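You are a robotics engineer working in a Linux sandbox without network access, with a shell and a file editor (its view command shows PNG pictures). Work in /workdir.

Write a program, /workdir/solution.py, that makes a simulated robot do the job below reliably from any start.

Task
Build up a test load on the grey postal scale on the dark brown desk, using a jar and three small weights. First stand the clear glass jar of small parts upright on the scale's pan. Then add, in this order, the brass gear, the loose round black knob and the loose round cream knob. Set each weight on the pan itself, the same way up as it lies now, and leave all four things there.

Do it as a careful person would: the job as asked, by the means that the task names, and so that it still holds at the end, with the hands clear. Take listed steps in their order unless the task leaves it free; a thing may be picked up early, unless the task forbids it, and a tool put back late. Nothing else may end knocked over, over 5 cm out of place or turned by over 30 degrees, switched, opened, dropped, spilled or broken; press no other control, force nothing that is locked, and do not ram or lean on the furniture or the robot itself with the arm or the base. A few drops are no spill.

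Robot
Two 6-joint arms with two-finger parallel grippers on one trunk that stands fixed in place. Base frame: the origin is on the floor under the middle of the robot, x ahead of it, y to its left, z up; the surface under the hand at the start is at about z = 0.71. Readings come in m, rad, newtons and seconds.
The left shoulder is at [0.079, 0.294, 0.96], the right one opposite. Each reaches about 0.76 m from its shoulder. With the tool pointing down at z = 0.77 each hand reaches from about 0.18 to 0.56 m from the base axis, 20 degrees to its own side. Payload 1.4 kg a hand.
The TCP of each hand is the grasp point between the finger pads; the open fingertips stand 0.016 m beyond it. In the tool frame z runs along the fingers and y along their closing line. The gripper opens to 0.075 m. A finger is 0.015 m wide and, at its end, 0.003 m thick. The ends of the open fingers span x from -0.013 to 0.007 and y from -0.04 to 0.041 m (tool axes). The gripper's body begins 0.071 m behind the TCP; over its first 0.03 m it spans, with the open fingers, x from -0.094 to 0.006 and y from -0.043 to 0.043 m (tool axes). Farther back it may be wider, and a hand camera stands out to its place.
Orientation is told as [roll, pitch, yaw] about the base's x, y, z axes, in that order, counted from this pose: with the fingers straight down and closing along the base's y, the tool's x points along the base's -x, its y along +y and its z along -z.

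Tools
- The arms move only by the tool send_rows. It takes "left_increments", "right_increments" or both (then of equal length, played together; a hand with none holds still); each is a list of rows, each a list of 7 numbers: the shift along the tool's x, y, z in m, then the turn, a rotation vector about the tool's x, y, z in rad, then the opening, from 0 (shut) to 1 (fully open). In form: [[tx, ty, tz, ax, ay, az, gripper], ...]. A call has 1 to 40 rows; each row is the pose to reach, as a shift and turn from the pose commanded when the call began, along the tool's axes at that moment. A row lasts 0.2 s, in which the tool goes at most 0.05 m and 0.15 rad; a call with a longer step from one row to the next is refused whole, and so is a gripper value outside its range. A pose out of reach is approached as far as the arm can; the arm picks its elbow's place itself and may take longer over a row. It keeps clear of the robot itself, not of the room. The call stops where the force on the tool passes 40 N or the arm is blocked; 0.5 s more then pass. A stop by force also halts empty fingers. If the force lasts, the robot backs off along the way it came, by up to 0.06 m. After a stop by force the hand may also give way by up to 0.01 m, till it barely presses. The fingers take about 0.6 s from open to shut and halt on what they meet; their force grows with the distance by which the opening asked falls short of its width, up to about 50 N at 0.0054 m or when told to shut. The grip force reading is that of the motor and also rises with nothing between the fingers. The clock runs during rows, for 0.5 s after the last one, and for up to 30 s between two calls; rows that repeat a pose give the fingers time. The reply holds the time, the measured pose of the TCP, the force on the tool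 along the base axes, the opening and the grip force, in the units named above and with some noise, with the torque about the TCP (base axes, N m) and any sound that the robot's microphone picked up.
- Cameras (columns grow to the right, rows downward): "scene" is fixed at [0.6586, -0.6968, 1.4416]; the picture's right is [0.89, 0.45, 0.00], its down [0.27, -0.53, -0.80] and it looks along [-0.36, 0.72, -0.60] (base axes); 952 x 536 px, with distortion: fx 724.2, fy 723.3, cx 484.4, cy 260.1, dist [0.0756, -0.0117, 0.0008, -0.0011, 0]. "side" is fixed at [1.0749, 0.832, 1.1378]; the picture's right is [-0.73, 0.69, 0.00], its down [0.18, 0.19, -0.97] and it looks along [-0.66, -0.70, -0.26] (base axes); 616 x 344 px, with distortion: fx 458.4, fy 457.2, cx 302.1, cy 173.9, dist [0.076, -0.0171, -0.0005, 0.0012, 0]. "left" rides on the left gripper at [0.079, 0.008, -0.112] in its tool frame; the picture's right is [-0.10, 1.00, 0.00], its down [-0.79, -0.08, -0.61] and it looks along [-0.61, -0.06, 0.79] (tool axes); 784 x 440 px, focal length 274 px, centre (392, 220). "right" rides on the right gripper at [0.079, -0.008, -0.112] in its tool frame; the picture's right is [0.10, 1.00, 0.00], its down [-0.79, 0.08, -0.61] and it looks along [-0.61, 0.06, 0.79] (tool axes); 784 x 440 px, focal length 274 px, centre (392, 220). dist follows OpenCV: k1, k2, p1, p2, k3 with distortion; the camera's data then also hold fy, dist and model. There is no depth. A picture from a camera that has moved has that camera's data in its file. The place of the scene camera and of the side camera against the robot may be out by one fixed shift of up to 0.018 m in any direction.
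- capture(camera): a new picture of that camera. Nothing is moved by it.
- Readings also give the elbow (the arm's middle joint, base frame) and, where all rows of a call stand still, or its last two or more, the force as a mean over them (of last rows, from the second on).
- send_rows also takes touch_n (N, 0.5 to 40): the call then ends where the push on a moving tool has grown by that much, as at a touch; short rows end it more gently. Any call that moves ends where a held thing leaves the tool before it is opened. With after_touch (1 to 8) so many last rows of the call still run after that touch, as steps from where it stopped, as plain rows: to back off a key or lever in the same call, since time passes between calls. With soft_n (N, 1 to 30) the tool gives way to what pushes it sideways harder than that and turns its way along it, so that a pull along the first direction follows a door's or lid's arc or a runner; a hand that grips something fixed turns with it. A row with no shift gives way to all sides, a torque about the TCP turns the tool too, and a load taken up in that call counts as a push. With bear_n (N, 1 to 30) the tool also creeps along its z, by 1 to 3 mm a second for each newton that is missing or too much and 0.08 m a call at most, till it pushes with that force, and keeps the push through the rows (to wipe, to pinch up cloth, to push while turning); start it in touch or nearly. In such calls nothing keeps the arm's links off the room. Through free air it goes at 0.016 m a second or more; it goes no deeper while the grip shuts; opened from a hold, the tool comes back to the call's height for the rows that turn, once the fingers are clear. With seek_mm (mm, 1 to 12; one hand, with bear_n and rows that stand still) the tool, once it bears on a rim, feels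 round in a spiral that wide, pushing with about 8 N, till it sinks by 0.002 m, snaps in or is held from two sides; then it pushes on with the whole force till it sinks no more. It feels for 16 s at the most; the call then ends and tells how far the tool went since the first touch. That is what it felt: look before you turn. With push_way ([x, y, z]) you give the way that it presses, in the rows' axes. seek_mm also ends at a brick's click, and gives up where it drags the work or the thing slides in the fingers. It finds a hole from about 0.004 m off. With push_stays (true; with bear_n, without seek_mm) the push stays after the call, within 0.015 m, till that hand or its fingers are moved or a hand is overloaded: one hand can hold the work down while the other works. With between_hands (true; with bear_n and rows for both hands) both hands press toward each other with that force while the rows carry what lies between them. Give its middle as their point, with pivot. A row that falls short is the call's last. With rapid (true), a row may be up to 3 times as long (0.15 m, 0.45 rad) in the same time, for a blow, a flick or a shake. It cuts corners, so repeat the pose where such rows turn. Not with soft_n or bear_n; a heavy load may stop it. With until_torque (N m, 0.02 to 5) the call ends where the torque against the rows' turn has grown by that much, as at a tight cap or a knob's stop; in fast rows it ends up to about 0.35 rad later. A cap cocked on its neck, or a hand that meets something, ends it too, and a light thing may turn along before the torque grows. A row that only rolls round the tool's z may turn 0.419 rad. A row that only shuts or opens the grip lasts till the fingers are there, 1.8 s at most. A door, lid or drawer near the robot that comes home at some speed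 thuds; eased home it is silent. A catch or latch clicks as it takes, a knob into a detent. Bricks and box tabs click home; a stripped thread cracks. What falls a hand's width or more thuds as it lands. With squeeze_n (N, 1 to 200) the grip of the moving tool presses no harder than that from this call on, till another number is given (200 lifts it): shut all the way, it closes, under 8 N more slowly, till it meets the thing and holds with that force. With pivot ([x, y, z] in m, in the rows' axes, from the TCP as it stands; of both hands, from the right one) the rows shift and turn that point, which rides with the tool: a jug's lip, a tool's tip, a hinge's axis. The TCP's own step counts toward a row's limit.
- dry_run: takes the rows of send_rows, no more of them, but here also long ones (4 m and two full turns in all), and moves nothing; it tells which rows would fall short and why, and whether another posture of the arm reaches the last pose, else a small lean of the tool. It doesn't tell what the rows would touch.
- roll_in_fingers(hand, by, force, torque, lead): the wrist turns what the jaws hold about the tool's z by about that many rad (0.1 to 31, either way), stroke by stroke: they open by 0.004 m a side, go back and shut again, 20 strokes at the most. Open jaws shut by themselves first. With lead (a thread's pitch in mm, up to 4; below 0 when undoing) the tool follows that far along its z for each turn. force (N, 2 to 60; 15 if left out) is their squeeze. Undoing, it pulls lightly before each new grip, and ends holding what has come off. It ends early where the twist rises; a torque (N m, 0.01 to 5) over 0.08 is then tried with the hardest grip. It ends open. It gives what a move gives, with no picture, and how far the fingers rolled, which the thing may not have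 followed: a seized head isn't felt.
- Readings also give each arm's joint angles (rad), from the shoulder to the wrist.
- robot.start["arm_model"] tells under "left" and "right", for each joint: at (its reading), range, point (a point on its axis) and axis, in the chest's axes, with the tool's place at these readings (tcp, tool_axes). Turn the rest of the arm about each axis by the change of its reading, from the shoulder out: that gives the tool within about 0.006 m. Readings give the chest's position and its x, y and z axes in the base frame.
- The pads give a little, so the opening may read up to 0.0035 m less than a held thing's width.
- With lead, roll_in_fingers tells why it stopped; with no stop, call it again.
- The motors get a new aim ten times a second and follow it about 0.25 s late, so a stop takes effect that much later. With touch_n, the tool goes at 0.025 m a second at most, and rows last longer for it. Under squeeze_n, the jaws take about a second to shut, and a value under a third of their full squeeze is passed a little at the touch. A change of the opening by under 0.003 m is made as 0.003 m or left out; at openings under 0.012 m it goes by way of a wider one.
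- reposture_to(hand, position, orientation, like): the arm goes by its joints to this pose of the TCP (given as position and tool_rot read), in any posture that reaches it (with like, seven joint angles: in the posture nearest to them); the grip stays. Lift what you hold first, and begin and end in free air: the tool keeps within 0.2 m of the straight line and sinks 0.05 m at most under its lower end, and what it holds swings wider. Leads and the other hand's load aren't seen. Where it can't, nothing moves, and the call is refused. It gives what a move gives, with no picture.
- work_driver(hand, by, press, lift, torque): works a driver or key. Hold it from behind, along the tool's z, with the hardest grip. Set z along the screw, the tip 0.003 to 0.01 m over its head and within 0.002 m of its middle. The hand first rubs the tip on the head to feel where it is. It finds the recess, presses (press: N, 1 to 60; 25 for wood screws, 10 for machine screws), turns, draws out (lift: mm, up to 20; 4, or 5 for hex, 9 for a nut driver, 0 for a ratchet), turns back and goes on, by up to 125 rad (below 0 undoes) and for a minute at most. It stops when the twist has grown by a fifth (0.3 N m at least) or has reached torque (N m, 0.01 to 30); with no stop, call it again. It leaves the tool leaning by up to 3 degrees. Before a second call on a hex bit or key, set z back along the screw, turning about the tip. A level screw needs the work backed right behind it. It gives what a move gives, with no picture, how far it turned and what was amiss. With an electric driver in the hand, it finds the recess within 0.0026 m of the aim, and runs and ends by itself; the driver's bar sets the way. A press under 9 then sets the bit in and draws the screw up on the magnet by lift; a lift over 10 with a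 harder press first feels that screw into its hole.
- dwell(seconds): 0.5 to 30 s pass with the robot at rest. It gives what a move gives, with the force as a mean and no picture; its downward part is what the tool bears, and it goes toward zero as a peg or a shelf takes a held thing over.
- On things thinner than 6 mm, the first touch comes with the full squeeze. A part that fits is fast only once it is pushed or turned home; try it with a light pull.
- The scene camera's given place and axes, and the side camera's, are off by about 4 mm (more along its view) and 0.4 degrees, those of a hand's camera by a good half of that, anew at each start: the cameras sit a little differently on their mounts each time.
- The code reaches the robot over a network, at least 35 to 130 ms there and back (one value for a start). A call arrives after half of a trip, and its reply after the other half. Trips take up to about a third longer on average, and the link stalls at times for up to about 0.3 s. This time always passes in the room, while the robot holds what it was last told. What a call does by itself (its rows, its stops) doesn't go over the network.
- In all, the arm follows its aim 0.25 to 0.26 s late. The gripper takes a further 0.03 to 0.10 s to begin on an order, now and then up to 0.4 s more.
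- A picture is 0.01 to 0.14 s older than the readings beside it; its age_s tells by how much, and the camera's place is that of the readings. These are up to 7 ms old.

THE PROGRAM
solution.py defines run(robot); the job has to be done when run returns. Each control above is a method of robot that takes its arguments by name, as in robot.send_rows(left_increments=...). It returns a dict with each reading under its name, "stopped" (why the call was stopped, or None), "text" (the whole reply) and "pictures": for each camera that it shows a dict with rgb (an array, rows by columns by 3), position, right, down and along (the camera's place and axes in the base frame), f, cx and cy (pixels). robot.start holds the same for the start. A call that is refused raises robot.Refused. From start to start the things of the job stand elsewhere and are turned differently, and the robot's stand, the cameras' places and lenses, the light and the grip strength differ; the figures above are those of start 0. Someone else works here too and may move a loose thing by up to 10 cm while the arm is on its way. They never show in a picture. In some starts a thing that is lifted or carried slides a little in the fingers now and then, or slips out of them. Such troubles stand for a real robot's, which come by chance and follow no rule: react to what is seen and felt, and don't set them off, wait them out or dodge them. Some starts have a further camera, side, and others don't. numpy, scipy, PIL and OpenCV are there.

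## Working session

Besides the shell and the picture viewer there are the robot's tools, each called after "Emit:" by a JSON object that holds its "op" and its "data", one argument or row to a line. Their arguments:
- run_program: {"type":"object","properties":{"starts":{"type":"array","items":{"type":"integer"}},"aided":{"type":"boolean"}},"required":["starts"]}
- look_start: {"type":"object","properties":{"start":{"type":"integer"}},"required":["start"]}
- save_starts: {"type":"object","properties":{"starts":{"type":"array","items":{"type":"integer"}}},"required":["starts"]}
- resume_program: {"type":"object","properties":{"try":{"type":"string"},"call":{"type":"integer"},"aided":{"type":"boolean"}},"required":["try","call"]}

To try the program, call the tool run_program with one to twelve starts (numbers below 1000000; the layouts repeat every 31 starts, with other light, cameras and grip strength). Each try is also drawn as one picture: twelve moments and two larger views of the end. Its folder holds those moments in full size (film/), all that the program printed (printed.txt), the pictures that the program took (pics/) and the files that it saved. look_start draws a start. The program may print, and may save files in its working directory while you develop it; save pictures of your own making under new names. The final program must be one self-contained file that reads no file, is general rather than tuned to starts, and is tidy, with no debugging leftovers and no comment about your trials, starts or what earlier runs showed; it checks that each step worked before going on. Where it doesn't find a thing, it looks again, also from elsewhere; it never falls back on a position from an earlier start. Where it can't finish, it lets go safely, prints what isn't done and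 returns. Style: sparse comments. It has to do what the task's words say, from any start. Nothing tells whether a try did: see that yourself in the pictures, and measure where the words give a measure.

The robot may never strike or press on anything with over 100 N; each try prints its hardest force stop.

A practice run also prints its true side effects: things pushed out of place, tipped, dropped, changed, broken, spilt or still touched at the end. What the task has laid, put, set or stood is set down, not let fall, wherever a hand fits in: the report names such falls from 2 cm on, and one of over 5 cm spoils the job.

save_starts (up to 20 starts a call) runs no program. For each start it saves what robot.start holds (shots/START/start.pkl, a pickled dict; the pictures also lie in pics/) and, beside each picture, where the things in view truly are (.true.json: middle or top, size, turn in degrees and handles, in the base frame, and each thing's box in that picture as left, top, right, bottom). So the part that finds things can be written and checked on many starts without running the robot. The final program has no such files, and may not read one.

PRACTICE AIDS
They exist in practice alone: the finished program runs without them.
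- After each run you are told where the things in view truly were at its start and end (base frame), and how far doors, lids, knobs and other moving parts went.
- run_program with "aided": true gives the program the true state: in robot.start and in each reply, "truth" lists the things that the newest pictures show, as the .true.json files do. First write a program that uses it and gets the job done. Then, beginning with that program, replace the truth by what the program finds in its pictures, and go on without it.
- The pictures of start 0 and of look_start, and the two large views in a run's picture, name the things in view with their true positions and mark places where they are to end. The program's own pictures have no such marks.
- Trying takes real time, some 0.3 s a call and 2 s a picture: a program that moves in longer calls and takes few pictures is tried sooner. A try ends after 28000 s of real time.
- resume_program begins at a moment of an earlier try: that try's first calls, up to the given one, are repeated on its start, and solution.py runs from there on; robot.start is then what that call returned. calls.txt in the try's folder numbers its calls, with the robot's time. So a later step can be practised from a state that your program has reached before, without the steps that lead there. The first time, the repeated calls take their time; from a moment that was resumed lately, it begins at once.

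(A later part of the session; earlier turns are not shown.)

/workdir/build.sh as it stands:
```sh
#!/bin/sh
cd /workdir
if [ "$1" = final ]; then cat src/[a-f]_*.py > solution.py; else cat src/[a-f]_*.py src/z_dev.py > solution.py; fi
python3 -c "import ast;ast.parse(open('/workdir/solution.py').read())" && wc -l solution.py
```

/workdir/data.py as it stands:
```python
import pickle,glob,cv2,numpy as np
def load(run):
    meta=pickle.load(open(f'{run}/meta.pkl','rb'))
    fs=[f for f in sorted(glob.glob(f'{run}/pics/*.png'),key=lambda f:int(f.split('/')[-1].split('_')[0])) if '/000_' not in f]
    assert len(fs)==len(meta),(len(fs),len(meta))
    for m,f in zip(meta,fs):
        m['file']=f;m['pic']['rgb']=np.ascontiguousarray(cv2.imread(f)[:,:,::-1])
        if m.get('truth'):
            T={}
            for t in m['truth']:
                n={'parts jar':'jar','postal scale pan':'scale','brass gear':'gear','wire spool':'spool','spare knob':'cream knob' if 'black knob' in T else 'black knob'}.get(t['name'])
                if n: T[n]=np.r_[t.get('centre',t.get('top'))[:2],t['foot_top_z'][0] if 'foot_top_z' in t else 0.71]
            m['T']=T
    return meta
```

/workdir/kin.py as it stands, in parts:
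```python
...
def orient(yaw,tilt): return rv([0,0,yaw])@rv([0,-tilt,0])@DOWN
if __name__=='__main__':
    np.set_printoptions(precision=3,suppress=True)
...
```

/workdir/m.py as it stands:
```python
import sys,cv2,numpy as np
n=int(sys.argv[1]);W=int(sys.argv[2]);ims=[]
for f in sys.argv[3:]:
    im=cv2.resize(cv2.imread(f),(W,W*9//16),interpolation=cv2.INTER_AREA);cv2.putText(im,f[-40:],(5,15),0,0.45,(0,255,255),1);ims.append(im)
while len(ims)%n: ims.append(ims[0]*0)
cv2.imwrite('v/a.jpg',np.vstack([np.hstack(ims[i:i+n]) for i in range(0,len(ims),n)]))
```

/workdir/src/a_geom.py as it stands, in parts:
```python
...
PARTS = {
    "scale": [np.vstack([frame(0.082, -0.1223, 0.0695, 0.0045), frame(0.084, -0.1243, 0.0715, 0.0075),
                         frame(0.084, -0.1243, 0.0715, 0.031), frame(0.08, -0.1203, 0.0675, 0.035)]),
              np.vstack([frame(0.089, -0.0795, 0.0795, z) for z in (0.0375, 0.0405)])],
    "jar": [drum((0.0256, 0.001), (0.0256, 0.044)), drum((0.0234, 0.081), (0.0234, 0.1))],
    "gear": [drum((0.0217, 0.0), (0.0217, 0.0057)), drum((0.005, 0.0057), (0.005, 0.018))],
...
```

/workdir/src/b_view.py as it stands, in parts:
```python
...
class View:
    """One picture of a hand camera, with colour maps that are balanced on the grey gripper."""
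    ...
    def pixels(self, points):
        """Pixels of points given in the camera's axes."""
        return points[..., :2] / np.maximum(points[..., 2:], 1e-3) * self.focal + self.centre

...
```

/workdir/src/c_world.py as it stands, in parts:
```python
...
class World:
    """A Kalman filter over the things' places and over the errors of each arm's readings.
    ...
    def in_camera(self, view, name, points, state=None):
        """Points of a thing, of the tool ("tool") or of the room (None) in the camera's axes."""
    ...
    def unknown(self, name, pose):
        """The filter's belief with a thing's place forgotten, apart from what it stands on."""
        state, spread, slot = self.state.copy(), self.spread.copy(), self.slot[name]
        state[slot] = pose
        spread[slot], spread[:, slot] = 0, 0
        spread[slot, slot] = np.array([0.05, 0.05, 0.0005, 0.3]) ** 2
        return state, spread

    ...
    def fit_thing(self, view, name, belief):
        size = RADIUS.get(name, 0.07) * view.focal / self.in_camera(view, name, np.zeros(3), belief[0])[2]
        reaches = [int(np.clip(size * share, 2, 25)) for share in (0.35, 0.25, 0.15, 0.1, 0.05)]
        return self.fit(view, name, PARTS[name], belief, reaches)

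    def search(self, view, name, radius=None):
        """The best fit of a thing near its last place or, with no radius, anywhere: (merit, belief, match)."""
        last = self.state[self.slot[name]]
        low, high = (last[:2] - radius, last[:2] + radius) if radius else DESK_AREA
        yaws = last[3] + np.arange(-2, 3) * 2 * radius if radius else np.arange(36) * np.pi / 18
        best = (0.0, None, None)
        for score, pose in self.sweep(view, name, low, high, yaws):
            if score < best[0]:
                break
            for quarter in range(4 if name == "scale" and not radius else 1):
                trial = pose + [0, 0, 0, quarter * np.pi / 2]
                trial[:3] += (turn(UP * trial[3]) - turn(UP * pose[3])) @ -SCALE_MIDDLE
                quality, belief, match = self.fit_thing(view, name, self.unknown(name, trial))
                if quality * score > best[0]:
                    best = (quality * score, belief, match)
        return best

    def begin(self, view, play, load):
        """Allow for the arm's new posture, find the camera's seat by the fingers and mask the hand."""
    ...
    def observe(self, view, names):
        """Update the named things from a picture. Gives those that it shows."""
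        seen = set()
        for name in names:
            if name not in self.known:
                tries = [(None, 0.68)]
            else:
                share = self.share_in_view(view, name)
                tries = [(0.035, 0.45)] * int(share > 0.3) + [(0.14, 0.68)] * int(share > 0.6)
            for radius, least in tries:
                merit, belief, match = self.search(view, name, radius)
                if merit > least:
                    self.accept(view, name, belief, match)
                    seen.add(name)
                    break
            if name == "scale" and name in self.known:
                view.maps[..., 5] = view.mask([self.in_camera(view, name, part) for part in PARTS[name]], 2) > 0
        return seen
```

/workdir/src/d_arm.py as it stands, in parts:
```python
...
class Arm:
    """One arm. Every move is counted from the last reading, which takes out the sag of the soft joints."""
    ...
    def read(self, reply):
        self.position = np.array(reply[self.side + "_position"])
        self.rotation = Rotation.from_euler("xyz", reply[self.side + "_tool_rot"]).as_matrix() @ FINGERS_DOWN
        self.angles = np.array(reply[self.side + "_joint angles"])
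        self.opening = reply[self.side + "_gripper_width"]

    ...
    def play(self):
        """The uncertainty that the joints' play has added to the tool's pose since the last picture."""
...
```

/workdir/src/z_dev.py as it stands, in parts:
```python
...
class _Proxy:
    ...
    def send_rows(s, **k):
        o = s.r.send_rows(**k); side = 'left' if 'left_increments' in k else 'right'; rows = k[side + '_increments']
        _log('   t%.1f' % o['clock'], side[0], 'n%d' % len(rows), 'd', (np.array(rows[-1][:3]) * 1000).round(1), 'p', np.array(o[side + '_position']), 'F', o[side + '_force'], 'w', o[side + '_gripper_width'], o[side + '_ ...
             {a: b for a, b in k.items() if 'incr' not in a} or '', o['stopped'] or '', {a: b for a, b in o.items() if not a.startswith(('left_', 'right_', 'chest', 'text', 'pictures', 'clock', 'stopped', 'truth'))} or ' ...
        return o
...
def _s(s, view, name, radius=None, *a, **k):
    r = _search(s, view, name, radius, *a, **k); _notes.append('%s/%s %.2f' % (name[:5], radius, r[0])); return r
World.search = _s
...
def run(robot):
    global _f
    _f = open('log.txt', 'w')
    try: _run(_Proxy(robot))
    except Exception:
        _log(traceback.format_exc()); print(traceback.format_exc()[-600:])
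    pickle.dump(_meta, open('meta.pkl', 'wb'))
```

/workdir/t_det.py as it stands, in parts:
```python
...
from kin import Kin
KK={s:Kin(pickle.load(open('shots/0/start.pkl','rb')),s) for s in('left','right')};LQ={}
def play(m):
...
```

```bash
cd /workdir && head -62 runs/006_start1/log.txt | cut -c1-230; ls runs/006_start1/pics | head -40
```

```text
   t1.8 l n6 d [  2.4 225.4  -4.1] p [0.2608 0.3009 1.0011] F [3.4, -2.0, 2.9] w 0.0749 0.0   {"left joints allow a turn about the tool's z of": [2.269, -2.269]}
   t3.2 r n4 d [  85.3 -109.6  -42. ] p [ 0.2612 -0.2995  1.0008] F [2.8, 2.1, 1.6] w 0.0749 0.0   {"right joints allow a turn about the tool's z of": [2.269, -2.269]}
   t5.2 l n7 d [   0.6 -300.9   -1.1] p [0.2599 0.0013 1.0016] F [-1.8, 2.8, -1.2] w 0.0039 0.0   {"left joints allow a turn about the tool's z of": [2.793, -1.396]}
 LOOK 0 1.6s scale/None 0.79, jar/None 0.94, gear/None 0.98, black/None 0.71, cream/None 0.98, spool/None 0.87 | err [-1.9  4.8  0.8] [-0.6  1.  -7. ]
      est-true sc[ -8 -28   0] ja[-16 -24   0] ge[ -3 -28   0] bl[ -8 -23   0] cr[-11 -25   0] sp[-19 -32   0]
   t8.6 l n5 d [ 55.4 189.7 -20.2] p [0.2602 0.1984 1.0003] F [-2.0, -0.5, -1.2] w 0.0039 0.0   {"left joints allow a turn about the tool's z of": [2.443, -1.92]}
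 LOOK 1 0.3s scale/0.035 0.90, jar/0.035 0.77, gear/0.035 0.96, black/0.035 0.88, cream/0.035 0.98, spool/0.035 0.89 | err [ 0.6  5.4 -0.1] [ -3.3 -10.5  -6.3]
      est-true sc[ -9 -27   0] ja[-18 -22   0] ge[ -3 -27   0] bl[ -9 -22   0] cr[-12 -24   0] sp[-21 -29   0]
   t10.2 l n3 d [28.4 97.2 -8.2] p [0.261  0.3003 1.0008] F [0.1, -1.9, 0.3] w 0.0039 0.0   {"left joints allow a turn about the tool's z of": [2.269, -2.269]}
   t11.5 r n4 d [  1.4 149.5   0. ] p [ 0.2542 -0.1534  0.9977] F [-1.8, -3.6, -2.6] w 0.0047 0.1   {"right joints allow a turn about the tool's z of": [1.571, -2.618]}
 LOOK 2 0.3s scale/0.035 0.69, jar/0.035 0.92, gear/0.035 0.99, black/0.035 0.96, cream/0.035 0.97, spool/0.035 0.88 | err [ 1.6 -0.6  3.6] [ -4.  -11.4   0.2]
      est-true sc[ -1 -15   0] ja[ -6 -12   0] ge[  2 -15   0] bl[ -1 -12   0] cr[ -3 -13   0] sp[ -8 -16   0]
   t13.6 r n6 d [  41.3 -242.5  -17.7] p [ 0.2617 -0.3971  1.0014] F [-2.8, 2.5, -3.4] w 0.0047 0.1   {"right joints allow a turn about the tool's z of": [2.793, -1.571]}
 LOOK 3 0.3s scale/0.035 0.73, jar/0.035 0.98, gear/0.035 0.91, black/0.035 0.95, cream/0.035 0.96, spool/0.035 0.92 | err [0.7 0.2 3.2] [-6.  -9.4 -0.5]
      est-true sc[ -2 -12   0] ja[ -4 -11   0] ge[ -1 -12   0] bl[ -2 -11   0] cr[ -3 -12   1] sp[ -6 -13   0]
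   t15.1 r n3 d [ 2.4 97.1  0.1] p [ 0.2624 -0.2995  1.0014] F [1.6, -1.8, 3.0] w 0.0047 0.1   {"right joints allow a turn about the tool's z of": [2.269, -2.269]}
TRANSFER jar
CHOOSE jar
   dry every row is in reach
  -> Plan(cost=np.float64(0.23570671389823564), arm='right', tilt=0.34, yaw=np.float64(0.07122985994241546), end_yaw=np.float64(0.48659392885418007), spot=array([ 0.046 , -0.0365]))
PICK  jar
   t16.6 r n3 d [-36.4  27.6 120.4] p [ 0.3387 -0.2717  0.9058] F [-1.9, -1.4, 1.3] w 0.0749 0.0   {"right joints allow a turn about the tool's z of": [2.094, -2.094]}
LINE_UP  jar 0.118 0.02
   t17.4 r n1 d [ 7.9  0.7 16.9] p [ 0.3358 -0.2711  0.8844] F [-3.7, -1.1, 0.6] w 0.0749 0.1   {"right joints allow a turn about the tool's z of": [2.269, -2.094]}
 LOOK 4 0.3s scale/0.035 0.70, jar/0.035 0.93, gear/0.035 0.57, black/0.035 0.92, cream/0.035 0.95, spool/0.035 0.93 | err [ 0.9 -0.1  3.3] [ -4.9 -12.2   0.7]
      est-true sc[ -2 -12   0] ja[ -4 -11   0] ge[  0 -12   0] bl[ -1 -11   0] cr[ -2 -11   1] sp[ -6 -12   0]
LINE_UP  jar 0.07300000000000001 0.005
   t18.9 r n3 d [13.4  3.1 41.3] p [ 0.3388 -0.2698  0.8423] F [1.0, -0.6, 1.7] w 0.0749 0.0   {"right joints allow a turn about the tool's z of": [2.094, -2.094]}
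   t19.7 r n1 d [2.5 1.7 0.5] p [ 0.3342 -0.2694  0.8381] F [4.2, -0.8, 0.2] w 0.0749 0.0   {"right joints allow a turn about the tool's z of": [2.094, -2.094]}
   t20.4 r n1 d [-3.1  0.7 -1.9] p [ 0.334  -0.2679  0.838 ] F [-0.4, -0.3, -0.1] w 0.0749 0.1   {"right joints allow a turn about the tool's z of": [2.094, -2.094]}
   t21.2 r n1 d [-3.1 -0.8 -2. ] p [ 0.3343 -0.2681  0.8384] F [0.3, -0.8, -3.2] w 0.0749 0.1   {"right joints allow a turn about the tool's z of": [2.094, -2.094]}
 LOOK 5 0.5s scale/0.035 0.53, jar/0.035 0.09, jar/0.14 0.78, gear/0.035 0.29, gear/0.14 0.29, black/0.035 0.93, cream/0.035 0.86, spool/0.035 0.08 | err [ 1.  -0.1  3. ] [ -5.  -12.4   1.2]
      est-true sc[ -2 -12   0] ja[ -4 -12   0] ge[  0 -12   0] bl[ -1 -11   0] cr[ -2 -12   1] sp[ -5 -12   0]
  SETBACK in line_up the jar has moved
  SETBACK in pick the jar has moved
   t23.1 r n4 d [-19.6   0.  -57.2] p [ 0.3349 -0.2687  0.8988] F [-2.7, 1.0, -3.0] w 0.0749 0.1   {"right joints allow a turn about the tool's z of": [2.094, -2.094]}
 LOOK 6 0.3s scale/0.035 0.67, jar/0.035 0.84, gear/0.035 0.77, black/0.035 0.93, cream/0.035 0.97, spool/0.035 0.91 | err [ 1.  -0.1  3. ] [ -4.7 -11.1   0.7]
      est-true sc[ -2 -12   0] ja[ -4 -12   0] ge[  0 -12   0] bl[ -1 -11   0] cr[ -2 -11   1] sp[ -6 -12   0]
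   t24.2 r n1 d [-0.2  0.  -0.5] p [ 0.3345 -0.2685  0.8989] F [-0.5, 1.1, -3.2] w 0.0749 0.1   {"right joints allow a turn about the tool's z of": [2.094, -2.094]}
   t25.4 r n3 d [  40.4  -21.9 -121.1] p [ 0.2615 -0.2989  1.0008] F [-0.8, 0.3, -3.7] w 0.0749 0.0   {"right joints allow a turn about the tool's z of": [2.269, -2.269]}
  SETBACK in transfer the jar has moved
TRANSFER jar
CHOOSE jar
   dry every row is in reach
  -> Plan(cost=np.float64(0.2543369909780662), arm='right', tilt=0.34, yaw=np.float64(0.5431241717050699), end_yaw=np.float64(0.4871385290825243), spot=array([ 0.046 , -0.0365]))
PICK  jar
   t27.4 r n5 d [-21.4  86.2 116.4] p [ 0.3232 -0.214   0.9057] F [-2.1, -0.7, 0.9] w 0.0749 0.1   {"right joints allow a turn about the tool's z of": [2.443, -1.745]}
LINE_UP  jar 0.118 0.02
   t28.1 r n1 d [ 6.8  2.  18.1] p [ 0.3214 -0.2124  0.8867] F [-3.7, -0.9, 0.0] w 0.0749 0.0   {"right joints allow a turn about the tool's z of": [2.443, -1.745]}
 LOOK 7 0.3s scale/0.035 0.61, jar/0.035 0.90, gear/0.035 0.76, black/0.035 0.94, cream/0.035 0.96, spool/0.035 0.95 | err [1.5 0.  3.3] [ -4.8 -13.1   1.1]
      est-true sc[ -2 -12   0] ja[ -4 -12   0] ge[  0 -12   0] bl[ -1 -11   0] cr[ -2 -11   0] sp[ -5 -12   0]
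LINE_UP  jar 0.07300000000000001 0.005
   t29.6 r n3 d [13.5  1.4 43.6] p [ 0.3232 -0.2091  0.8411] F [0.1, -1.4, 1.9] w 0.0749 0.0   {"right joints allow a turn about the tool's z of": [2.443, -1.745]}
 LOOK 8 0.3s scale/0.035 0.46, jar/0.035 0.88, black/0.035 0.94, cream/0.035 0.87, spool/0.035 0.94 | err [1.4 0.2 3.1] [ -4.7 -13.4   1.6]
      est-true sc[ -2 -12   0] ja[ -4 -12   0] ge[  0 -12   0] bl[ -1 -11   0] cr[ -2 -11   0] sp[ -5 -12   0]
LINE_UP  jar 0.0 0.004
   t31.4 r n4 d [26.2 -0.2 68.7] p [ 0.3216 -0.2099  0.7682] F [0.3, -0.3, 2.7] w 0.0749 0.1   {"right joints allow a turn about the tool's z of": [2.443, -1.745]}
 LOOK 9 0.6s scale/0.035 0.00, jar/0.035 0.25, jar/0.14 0.25, black/0.035 0.94, cream/0.035 0.23, cream/0.14 0.51, spool/0.035 0.96 | err [1.6 0.2 3.2] [ -5.4 -12.5   2.3]
      est-true sc[ -1 -12   0] ja[ -4 -12   0] ge[  0 -12   0] bl[ -1 -11   0] cr[ -2 -11   0] sp[ -5 -12   0]
 LOOK 10 0.6s scale/0.035 0.00, jar/0.035 0.34, jar/0.14 0.34, black/0.035 0.94, cream/0.035 0.22, cream/0.14 0.51, spool/0.035 0.92 | err [1.6 0.2 3.3] [ -5.5 -12.3   2.4]
      est-true sc[ -1 -12   0] ja[ -4 -12   0] ge[  0 -12   0] bl[ -1 -11   0] cr[ -2 -11   0] sp[ -4 -12   0]
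  SETBACK in line_up the jar is no longer where it was
000_left.json
000_left.png
000_right.json
000_right.png
000_scene.json
000_scene.png
000_side.json
000_side.png
005_left.json
005_left.png
007_left.json
007_left.png
011_right.json
011_right.png
013_right.json
013_right.png
019_right.json
019_right.png
024_right.json
024_right.png
027_right.json
027_right.png
034_right.json
034_right.png
036_right.json
036_right.png
038_right.json
038_right.png
039_right.json
039_right.png
042_right.json
042_right.png
049_right.json
049_right.png
051_right.json
051_right.png
053_right.json
053_right.png
054_right.json
054_right.png
```

```bash
cd /workdir && python3 m.py 2 784 runs/006_start1/pics/{024,036,038,039}_right.png
```

```text
(no output)
```

View /workdir/v/a.jpg

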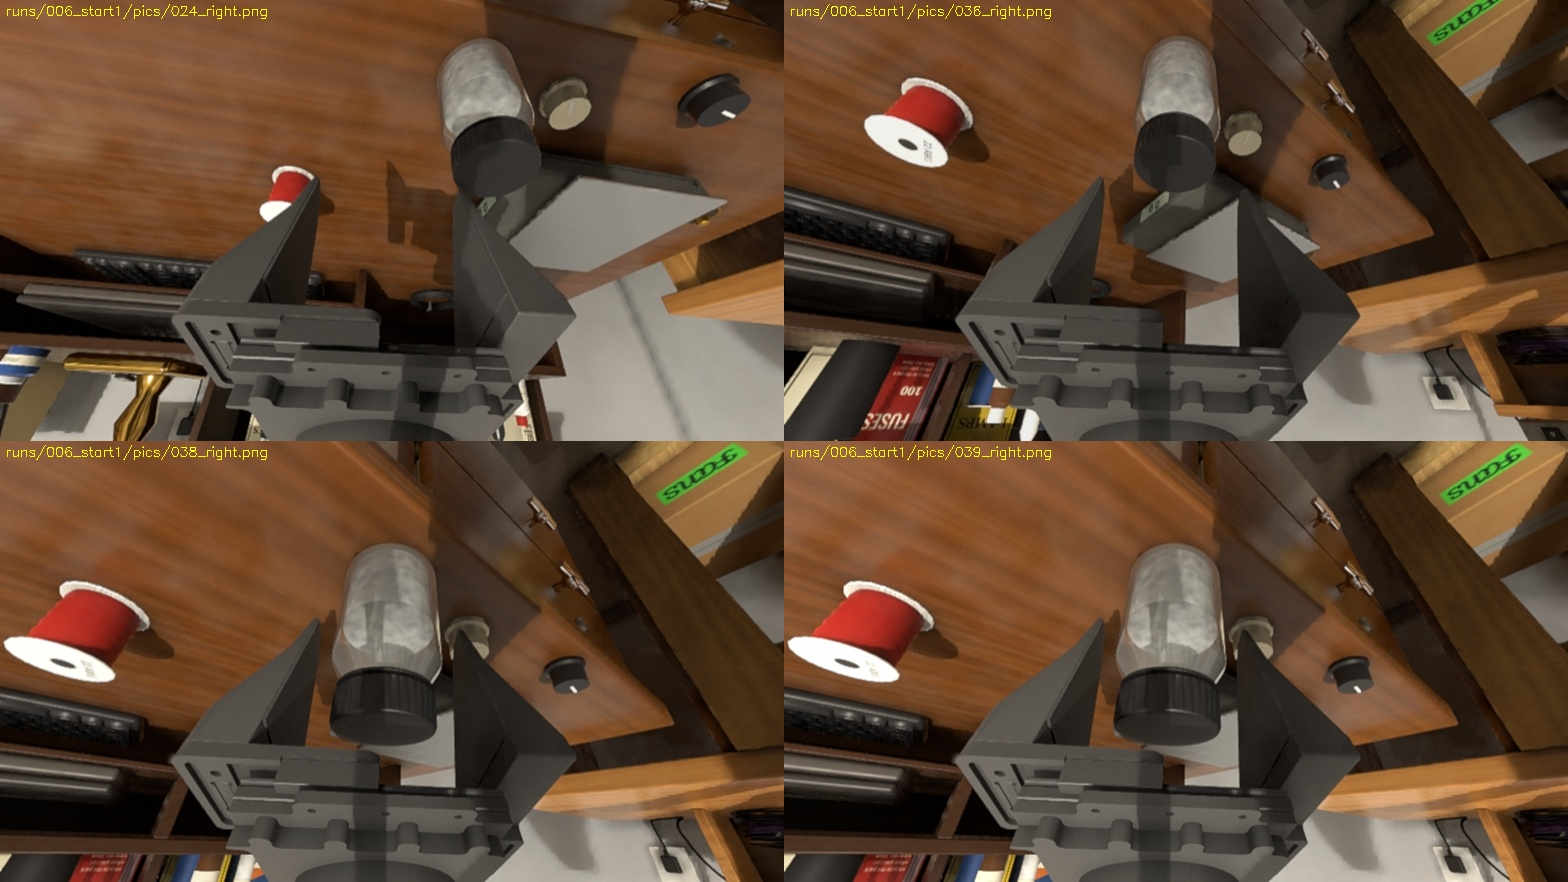

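```bash
cd /workdir && python3 - <<'EOF'
s=open('src/c_world.py').read()
s=s.replace('''        last = self.state[self.slot[name]]
        low,''','''        last = self.state[self.slot[name]]
        if radius == 0:
            return self.fit_thing(view, name, self.unknown(name, last))
        low,''')
s=s.replace("tries = [(0.035, 0.45)] * int","tries = [(0, 0.62), (0.035, 0.5)] * int")
open('src/c_world.py','w').write(s)
s=open('src/z_dev.py').read()
s=s.replace("('left_', 'right_', 'chest'","('left', 'right', 'chest'")
open('src/z_dev.py','w').write(s)
EOF
cat > rp.py <<'EOF'
"""replay single looks: rp.py run idx... -> overlays in v/a.jpg"""
import glob,sys,pickle
exec(''.join(open(f).read() for f in sorted(glob.glob('src/[a-f]_*.py'))))
from data import load
np.set_printoptions(precision=3,suppress=True,linewidth=200)
notes=[];_s=World.search
def s_(s,view,name,radius=None,*a,**k):
    r=_s(s,view,name,radius,*a,**k);notes.append((name,radius,r));return r
World.search=s_
def replay(m,start):
    class R:pass
    r=R();r.start=start;A=Arm(r,m['side']);A.position,A.rotation,A.angles,A.viewed_at=m['p'],m['R'],m['q'],m['q0']
    W=World();n=len(m['before'][0]);W.state[:n],W.spread[:n,:n],W.known=m['before'][0].copy(),m['before'][1].copy(),set(m['before'][2]);notes.clear()
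    v=View(m['side'],m['pic'],m['p'],m['R'],m['w']);W.begin(v,A.play(),m['load'])
    seen=W.observe(v,[n for n in PARTS if not(m['held'] and n==m['held'][0])])
    return W,v,seen
START=pickle.load(open('shots/0/start.pkl','rb'))
def find(run): return glob.glob(f'runs/{run.replace("s","_start")}')[0]
if __name__=='__main__':
    ims=[];cache={}
    for a in sys.argv[1:]:
        if 's' in a: M=load(find(a));tag=a;continue
        m=M[int(a)];W,v,seen=replay(m,START)
        print(tag,a,', '.join('%s/%s %.2f'%(n[:5],r,x[0]) for n,r,x in notes))
        k=1.2;im=cv2.resize(m['pic']['rgb'][:,:,::-1],None,fx=k,fy=k,interpolation=cv2.INTER_CUBIC)
        cv2.drawContours(im,[(c*k).astype(int) for c in cv2.findContours(v.hidden,0,1)[0]],-1,(255,255,0),1)
        for n in PARTS:
            c=[x for nn,r,x in notes if nn==n and x[2] is not None]
            if not c:continue
            q,b,match=c[-1] if n in seen else c[0]
            for u,e,cl in zip(v.pixels(W.in_camera(v,n,match[0],b[0])),match[2],match[3]):
                cv2.circle(im,tuple(((u+.5)*k).astype(int)),1,(0,255,0) if n in seen else (0,255,255),-1);cv2.circle(im,tuple(((e+.5)*k).astype(int)),0,(255-int(255*cl),0,int(255*cl)),-1)
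        cv2.putText(im,tag+' '+a,(3,15),0,0.5,(0,255,255),1);ims.append(im)
    if len(ims)%2:ims.append(ims[0]*0)
    cv2.imwrite('v/a.jpg',np.vstack([np.hstack(ims[i:i+2]) for i in range(0,len(ims),2)]),[cv2.IMWRITE_JPEG_QUALITY,92])
EOF
./build.sh; OMP_NUM_THREADS=1 python3 rp.py 006s1 5 8 9 10
```

```text
913 solution.py
006s1 5 scale/0 0.89, jar/0 0.17, jar/0.035 0.08, jar/0.14 0.78, gear/0 0.50, gear/0.035 0.29, gear/0.14 0.29, black/0 0.98, cream/0 0.98, spool/0 1.00
006s1 8 scale/0 0.90, jar/0 0.92, black/0 0.98, cream/0 0.99, spool/0 0.99
006s1 9 scale/0 0.11, scale/0.035 0.00, jar/0 0.82, black/0 0.98, cream/0 0.98, spool/0 0.99
006s1 10 scale/0 0.13, scale/0.035 0.00, jar/0 0.82, black/0 0.99, cream/0 0.98, spool/0 0.99
```

Emit:
{"op": "run_program", "data": {
  "starts": [1,2],
  "aided": true
}}

```text
start 1: the program ran to its end; ended at 128 s after 120 calls; force stops 0; side effects: none; picture: runs/007_start1/film.png
truly, at the start (base frame, m): parts jar middle [0.34, -0.269, 0.76], turned 93.0 degrees; postal scale pan top [0.462, -0.015, 0.751], turned 0.0 degrees; brass gear middle [0.434, 0.133, 0.719], turned 89.0 degrees; spare knob middle [0.304, -0.025, 0.721], turned -8.0 degrees; spare knob middle [0.328, -0.133, 0.721], turned 119.0 degrees; postal scale middle [0.462, -0.037, 0.73], turned 0.0 degrees; wire spool middle [0.482, -0.36, 0.735], turned 0.0 degrees; bottle of varnish middle [0.76, -0.19, 0.917], turned -90.0 degrees; oil pen middle [0.765, -0.14, 0.942], turned -90.0 degrees; tin of flux middle [0.76, -0.075, 0.9], turned -90.0 degrees
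truly, at the end (base frame, m): parts jar middle [0.498, -0.056, 0.801], turned 114.0 degrees; postal scale pan top [0.462, -0.015, 0.751], turned 0.0 degrees; brass gear middle [0.476, 0.029, 0.76], turned 61.0 degrees; spare knob middle [0.404, 0.037, 0.762], turned 8.0 degrees; spare knob middle [0.404, -0.066, 0.762], turned 122.0 degrees; wire spool middle [0.482, -0.36, 0.735], turned 0.0 degrees; postal scale middle [0.462, -0.037, 0.73], turned 0.0 degrees
truly, parts that move: desk left writing slide slides from 0 (shut) to 300 (open) mm: 0 at the start, 0 to 0 on the way, 0 at the end; desk left top drawer slides from 0 (shut) to 380 (open) mm: 0 at the start, 0 to 0 on the way, 0 at the end; desk left file drawer slides from 0 (shut) to 400 (open) mm: 0 at the start, 0 to 0 on the way, 0 at the end; gooseneck lamp power switch turns from 0 (shut) to 18 (open) degrees: -0 at the start, -0 to -0 on the way, -0 at the end

start 2: the program ran to its end; ended at 144 s after 138 calls; force stops 0; side effects: none; picture: runs/007_start2/film.png
truly, at the start (base frame, m): parts jar middle [0.394, -0.556, 0.76], turned 41.0 degrees; postal scale pan top [0.53, -0.233, 0.751], turned 0.0 degrees; brass gear middle [0.399, -0.011, 0.719], turned -14.0 degrees; spare knob middle [0.375, -0.121, 0.721], turned 23.0 degrees; spare knob middle [0.376, -0.459, 0.721], turned -137.0 degrees; wire spool middle [0.55, -0.578, 0.735], turned 0.0 degrees; postal scale middle [0.53, -0.255, 0.73], turned 0.0 degrees; desk left writing slide middle [0.534, -0.05, 0.661], slid to 0.0 (shut 0.0, open 0.3); felt pen middle [0.77, -0.41, 0.966], turned 180.0 degrees; desk left top drawer middle [0.504, -0.05, 0.557], slid to 0.0 (shut 0.0, open 0.38)
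truly, at the end (base frame, m): parts jar middle [0.57, -0.272, 0.801], turned 89.0 degrees; postal scale pan top [0.53, -0.233, 0.751], turned 0.0 degrees; brass gear middle [0.53, -0.192, 0.76], turned -78.0 degrees; spare knob middle [0.475, -0.209, 0.762], turned -15.0 degrees; spare knob middle [0.477, -0.279, 0.762], turned -109.0 degrees; gooseneck lamp power switch middle [0.314, 0.624, 0.961], turned to -0.0 degrees (shut 0.0, open 18.0); postal scale middle [0.53, -0.256, 0.73], turned 0.0 degrees; gooseneck lamp middle [0.253, 0.67, 1.122], turned 0.0 degrees; book middle [0.05, 0.4, 0.671], turned 3.0 degrees; book middle [0.05, 0.4, 0.647], turned 0.0 degrees; desk microphone middle [0.05, 0.67, 1.086], turned 30.0 degrees; stiff coiled cable middle [0.26, 0.7, 0.825], turned 140.0 degrees; desk speaker middle [0.19, 0.73, 1.03], turned -20.0 degrees; stiff coiled cable middle [0.26, 0.7, 0.803], turned 70.0 degrees
truly, parts that move: desk left writing slide slides from 0 (shut) to 300 (open) mm: 0 at the start, 0 to 0 on the way, 0 at the end; desk left top drawer slides from 0 (shut) to 380 (open) mm: 0 at the start, 0 to 0 on the way, 0 at the end; gooseneck lamp power switch turns from 0 (shut) to 18 (open) degrees: -0 at the start, -0 to -0 on the way, -0 at the end; desk lamp power switch turns from 0 (shut) to 18 (open) degrees: -0 at the start, -0 to -0 on the way, -0 at the end; desk left file drawer slides from 0 (shut) to 400 (open) mm: 0 at the start, 0 to 0 on the way, 0 at the end
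the jar has moved
```

```bash
cd /workdir && sed -n '44,150p' runs/007_start1/log.txt | grep -v "dry every" | sed 's/np.float64//g; s/| err.*//' | cut -c1-210
```

```text
 LOOK 9 0.1s scale/0 0.98, gear/0 0.95 
      est-true sc[ -2 -12   0] ge[ -1 -12   0] bl[ -2 -12   0] cr[ -2 -12   0] sp[-372 -173 -165] HELD [ 0.508 -0.05   0.77   0.87 ] [ -1.4606 -13.5821  -0.1275]
SET_DOWN right [ 0.5019 -0.0661  0.8108] 
   t30.7 r n3 d [ 4.4 -0.3  9.9] p [ 0.5063 -0.0491  0.8238] F [1.1, -0.9, -0.4] w 0.0551 53.7   
   t31.7 r n11 d [ 6.8  0.1 18.8] p [ 0.5046 -0.0504  0.8213] F [0.3, 0.8, -0.9] w 0.0551 53.4 {'touch_n': 3} stopped in row 2 (right hand): the force on the tool changed by as much as was asked; the commanded 
   t32.7 r n11 d [ 6.6  0.1 18.9] p [ 0.5015 -0.0529  0.8181] F [-2.6, -1.4, -1.4] w 0.0551 54.1 {'touch_n': 3} stopped in row 2 (right hand): the force on the tool changed by as much as was asked; the commande
   t33.6 r n11 d [ 6.3  0.1 19. ] p [ 0.4996 -0.0533  0.8167] F [-0.5, -0.6, -1.3] w 0.0551 53.8 {'touch_n': 3} stopped in row 2 (right hand): the force on the tool changed by as much as was asked; the commande
   t34.6 r n11 d [ 6.1  0.  19. ] p [ 0.4975 -0.0548  0.8148] F [-3.7, -2.5, -1.3] w 0.0551 53.5 {'touch_n': 3} stopped in row 2 (right hand): the force on the tool changed by as much as was asked; the commande
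   t35.9 r n3 d [0. 0. 0.] p [ 0.4975 -0.0543  0.8149] F [-2.7, -0.9, 0.4] w 0.0749 0.2   
   t37.5 r n5 d [-26.9  -0.2 -85.9] p [ 0.4993 -0.0549  0.8976] F [-2.7, -2.0, -3.0] w 0.0749 0.1   
 LOOK 10 0.2s scale/0 0.78, jar/0 0.78, gear/0 0.98 
      est-true sc[ -2 -12   0] ja[ -2 -13   0] ge[ -1 -12   0] bl[ -2 -12   0] cr[ -2 -12   0] sp[-372 -173 -165]
   t38.5 r n1 d [-0.8 -0.  -2.5] p [ 0.4995 -0.0538  0.9014] F [1.7, 0.9, -2.2] w 0.0749 0.1   
 LOOK 11 0.2s scale/0 0.78, jar/0 0.78, gear/0 0.98 
      est-true sc[ -2 -12   0] ja[ -3 -13   0] ge[ -1 -12   0] bl[ -1 -12   0] cr[ -2 -12   0] sp[-372 -173 -165]
   t40.9 r n8 d [ 287.6  -86.4 -193.7] p [ 0.2622 -0.2996  1.0042] F [2.5, 1.7, 2.1] w 0.0749 0.0   
TRANSFER gear
CHOOSE gear
  -> Plan(cost=(0.23605610030349472), arm='left', tilt=0.58, yaw=(-0.4474155847799785), end_yaw=(-0.9034172905209501), spot=array([0.013 , 0.0425]))
PICK  gear
   t42.9 l n6 d [-127.6 -175.   148. ] p [0.4274 0.1258 0.9062] F [0.8, 0.4, 0.5] w 0.0398 0.0   
LINE_UP  gear 0.0705 0.02
   t44.5 l n5 d [58.8 -3.1 76.2] p [0.433  0.1218 0.8136] F [-1.0, 0.9, 2.5] w 0.0398 0.0   
 LOOK 12 0.5s scale/0 0.81, jar/0 0.57, jar/0.035 0.00, jar/0.14 0.30, gear/0 0.93, cream/0 0.99, spool/0 0.97 
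      est-true sc[ -2 -12   0] ja[ -3 -12   0] ge[ -1 -12   1] bl[ -2 -12   0] cr[ -2 -12   0] sp[ -3 -13   0]
LINE_UP  gear 0.0255 0.005
   t46.2 l n3 d [30.8 -1.9 30.2] p [0.4275 0.1233 0.7695] F [0.4, 0.9, 2.9] w 0.0398 0.0   
 LOOK 13 0.2s scale/0 0.72, gear/0 0.94, cream/0 0.99, spool/0 0.95 
      est-true sc[ -2 -11   0] ja[ -3 -12   0] ge[ -2 -12   1] bl[ -2 -11   0] cr[ -2 -12   0] sp[ -2 -12   0]
LINE_UP  gear 0.0 0.004
   t47.4 l n2 d [14.6 -0.6 19.5] p [0.428  0.121  0.7459] F [-0.5, 1.7, 4.7] w 0.0398 0.1   
 LOOK 14 0.5s scale/0 0.71, gear/0 0.95, cream/0 0.99, spool/0 0.57, spool/0.035 0.35, spool/0.14 0.35 
      est-true sc[ -2 -11   0] ja[ -2 -11   0] ge[ -2 -12   1] bl[ -2 -11   0] cr[ -2 -12   0] sp[ -2 -12   0]
   t49.3 l n3 d [0. 0. 0.] p [0.4286 0.1212 0.7465] F [-1.0, 0.7, 1.6] w 0.0104 54.3   
   t50.2 l n2 d [-14.8   0.8 -17.6] p [0.4202 0.1248 0.7545] F [2.1, -0.2, -4.6] w 0.0104 53.8   
CARRY  gear
 LOOK 15 0.2s scale/0 0.69, black/0 0.96, cream/0 0.99, spool/0 0.82 
      est-true sc[ -2 -11   0] ja[ -2 -11   0] bl[ -2 -12   0] cr[ -2 -12   0] sp[ -1 -12   0] HELD [0.424 0.136 0.717 0.737] [ -2.4537 -14.9462   0.5618]
   t55.1 l n20 d [-107.3  -64.4   14.9] p [0.4749 0.0239 0.8176] F [-3.5, 2.1, 0.8] w 0.0104 53.8   
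 LOOK 16 0.2s scale/0 0.79, black/0 0.99, cream/0 0.98, spool/0 0.98 
      est-true sc[ -2 -11   0] ja[ -2 -12   0] bl[ -2 -12   0] cr[ -2 -12   0] sp[-370 -333 -165] HELD [0.48  0.038 0.78  0.8  ] [ -1.132  -14.0156   0.1396]
   t56.2 l n1 d [  3.9 -10.2  10.4] p [0.4675 0.0144 0.8047] F [-6.5, 5.5, 0.6] w 0.0104 54.1   
 LOOK 17 0.2s scale/0 0.86, black/0 0.99, cream/0 0.99, spool/0 0.98 
      est-true sc[ -2 -11   0] ja[ -2 -12   0] bl[ -2 -12   0] cr[ -2 -12   0] sp[-370 -333 -165] HELD [0.473 0.029 0.768 0.787] [ -1.8978 -13.001   -0.6824]
SET_DOWN left [0.4705 0.0198 0.777 ] 
   t57.4 l n2 d [4.2 1.2 7.3] p [0.4717 0.0129 0.7994] F [1.7, 0.0, 0.2] w 0.0104 54.0   
   t58.4 l n11 d [12.5 -1.5 15.6] p [0.4714 0.0136 0.7981] F [-0.4, 0.9, 0.4] w 0.0104 54.1 {'touch_n': 3} stopped in row 2 (left hand): the force on the tool changed by as much as was asked; the commanded pose
   t59.3 l n11 d [12.4 -1.5 15.6] p [0.4709 0.0138 0.7979] F [0.7, 0.5, -1.0] w 0.0104 53.9 {'touch_n': 3} stopped in row 2 (left hand): the force on the tool changed by as much as was asked; the commanded pose
   t60.6 l n3 d [0. 0. 0.] p [0.4708 0.014  0.7979] F [-0.4, 1.5, -0.1] w 0.0403 0.1   
   t61.8 l n3 d [-26.1   3.  -33. ] p [0.4683 0.0156 0.8322] F [-0.1, -0.2, -2.4] w 0.0403 0.1   
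 LOOK 18 0.3s scale/0 0.84, jar/0 0.79, gear/0 0.95, black/0 0.98, cream/0 0.99, spool/0 0.99 
      est-true sc[ -2 -11   0] ja[ -2 -12   0] ge[ -2 -12   0] bl[ -2 -12   0] cr[ -2 -12   0] sp[-370 -332 -165]
   t63.7 l n5 d [-49.    5.4 -63.5] p [0.4682 0.0161 0.9118] F [-1.1, 0.7, -1.7] w 0.0403 0.0   
 LOOK 19 0.3s scale/0 0.81, jar/0 0.81, gear/0 0.96, cream/0 0.96, spool/0 0.99 
      est-true sc[ -2 -11   0] ja[ -2 -12   0] ge[ -2 -12   0] bl[ -2 -12   0] cr[ -2 -12   0] sp[-370 -172 -165]
   t64.7 l n1 d [-0.8  0.1 -1. ] p [0.4685 0.0153 0.9127] F [-3.4, 2.7, -2.0] w 0.0403 0.0   
   t67.1 l n9 d [ 227.     8.9 -283.8] p [0.2624 0.2982 1.005 ] F [-0.3, 0.6, -1.3] w 0.0403 0.0   
TRANSFER black knob
CHOOSE black knob
  -> Plan(cost=(0.008013041097383234), arm='left', tilt=0.34, yaw=(-0.9473210901807452), end_yaw=(-0.6822002616111643), spot=array([-0.057 ,  0.0475]))
PICK  black knob
   t69.8 l n9 d [  -2.4 -335.2  103. ] p [ 0.2984 -0.0337  0.9156] F [-3.9, 6.9, -1.4] w 0.0585 0.1   
LINE_UP  black knob 0.075 0.02
   t71.3 l n5 d [35.3 -7.4 86.6] p [ 0.3019 -0.0415  0.8236] F [0.3, -0.1, 1.9] w 0.0585 0.1   
 LOOK 20 0.2s scale/0 0.89, gear/0 0.96, black/0 0.99, cream/0 0.98, spool/0 0.99 
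      est-true sc[ -2 -11   0] ja[ -2 -11   0] ge[ -2 -11   0] bl[ -2 -11   0] cr[ -2 -12   0] sp[ -1 -12   0]
LINE_UP  black knob 0.03 0.005
   t72.8 l n3 d [ 22.9 -13.2  44.3] p [ 0.2927 -0.0456  0.7729] F [0.5, 0.3, 2.7] w 0.0585 0.1   
 LOOK 21 0.2s scale/0 0.87, gear/0 0.96, black/0 0.99, cream/0 0.99 
      est-true sc[ -2 -11   0] ja[ -2 -11   0] ge[ -2 -11   0] bl[ -2 -11   0] cr[ -2 -12   0] sp[ -1 -12   0]
LINE_UP  black knob 0.0 0.004
   t74.0 l n2 d [13.7 -2.7 28.3] p [ 0.2907 -0.047   0.7417] F [0.0, 0.6, 3.7] w 0.0585 0.0   
 LOOK 22 0.2s scale/0 0.80, gear/0 0.96, black/0 0.98, cream/0 0.96 
      est-true sc[ -2 -11   0] ja[ -2 -11   0] ge[ -2 -11   0] bl[ -2 -11   0] cr[ -2 -12   0] sp[ -1 -12   0]
   t75.6 l n3 d [0. 0. 0.] p [ 0.2907 -0.0487  0.7415] F [1.0, 0.3, 2.3] w 0.0304 52.6   
   t76.6 l n2 d [ -9.9   0.5 -20.8] p [ 0.2863 -0.0416  0.752 ] F [0.3, 0.8, -3.0] w 0.0304 52.9   
CARRY  black knob
 LOOK 23 0.1s scale/0 0.82, gear/0 0.96 
      est-true sc[ -2 -11   0] ja[ -2 -11   0] ge[ -2 -11   0] cr[ -2 -12   0] sp[ -1 -12   0] HELD [ 0.298 -0.019  0.719  0.743] [ -2.4779 -10.3772   0.4763]
   t81.3 l n20 d [-33.2 117.9 -36.6] p [0.3919 0.0062 0.811 ] F [-3.5, 3.4, 0.8] w 0.0304 53.3   
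 LOOK 24 0.2s scale/0 0.77, gear/0 0.97, cream/0 0.98, spool/0 0.98 
      est-true sc[ -2 -10   0] ja[ -2 -11   0] ge[ -2 -11   0] cr[ -2 -12   0] sp[ -1 -12   0] HELD [0.398 0.022 0.779 0.802] [ -2.4028 -11.7927  -0.5317]
   t82.3 l n1 d [ 5.9 13.   7.7] p [0.3976 0.0169 0.8012] F [-3.3, 2.4, 0.2] w 0.0304 53.1   
 LOOK 25 0.2s scale/0 0.76, jar/0 0.85, gear/0 0.96, cream/0 0.98, spool/0 0.99 
      est-true sc[ -2 -11   0] ja[ -2 -10   0] ge[ -2 -11   0] cr[ -2 -12   0] sp[ -1 -12   0] HELD [0.403 0.032 0.77  0.792] [ -2.6656 -10.9963  -0.4603]
SET_DOWN left [0.4008 0.0234 0.7755] 
   t83.7 l n3 d [ 3.2  1.8 10.1] p [0.4015 0.0175 0.7923] F [-2.4, 2.1, 1.7] w 0.0304 53.2   
   t84.7 l n11 d [ 8.6 -0.6 18.1] p [0.4002 0.0185 0.7895] F [-0.4, -0.3, -0.4] w 0.0304 52.5 {'touch_n': 3} stopped in row 2 (left hand): the force on the tool changed by as much as was asked; the commanded po
   t85.7 l n11 d [ 8.4 -0.6 18.1] p [0.4002 0.0185 0.7894] F [-0.9, 2.4, 0.1] w 0.0304 52.9 {'touch_n': 3} stopped in row 2 (left hand): the force on the tool changed by as much as was asked; the commanded pose
   t87.2 l n3 d [0. 0. 0.] p [0.4005 0.0189 0.7894] F [-0.7, 1.2, -1.3] w 0.0582 0.0   
   t88.4 l n3 d [-20.    1.6 -43.2] p [0.3993 0.0194 0.8291] F [3.0, -2.3, -3.3] w 0.0582 0.3   
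 LOOK 26 0.3s scale/0 0.77, jar/0 0.66, gear/0 0.97, black/0 0.98, cream/0 0.96 
      est-true sc[ -2 -11   0] ja[ -2 -10   0] ge[ -2 -11   0] bl[ -2 -12   0] cr[ -2 -12   0] sp[ -1 -12   0]
   t90.0 l n4 d [-32.5   2.7 -72.3] p [0.3994 0.0204 0.9085] F [-0.6, 0.1, -2.2] w 0.0582 0.0   
 LOOK 27 0.3s scale/0 0.87, jar/0 0.86, gear/0 0.97, black/0 0.99, cream/0 0.97, spool/0 0.99 
      est-true sc[ -2 -10   0] ja[ -2 -10   0] ge[ -2 -11   0] bl[ -2 -11   0] cr[ -2 -12   0] sp[ -1 -12   0]
   t92.5 l n8 d [ 227.4  124.5 -197. ] p [0.2631 0.2998 1.0029] F [0.4, -0.3, 0.4] w 0.0582 0.1   
TRANSFER cream knob
CHOOSE cream knob
  -> Plan(cost=(0.32962202337548335), arm='right', tilt=0.58, yaw=(0.5283049985753369), end_yaw=(0.5844371777147184), spot=array([-0.057 , -0.0475]))
PICK  cream knob
   t94.6 r n6 d [-18.3 162.7 120.2] p [ 0.326  -0.1374  0.9028] F [-2.2, -1.7, 1.7] w 0.058 0.0   
LINE_UP  cream knob 0.075 0.02
   t96.3 r n5 d [54.2  1.8 77.2] p [ 0.3237 -0.136   0.8084] F [0.4, -0.3, 0.1] w 0.058 0.0   
```

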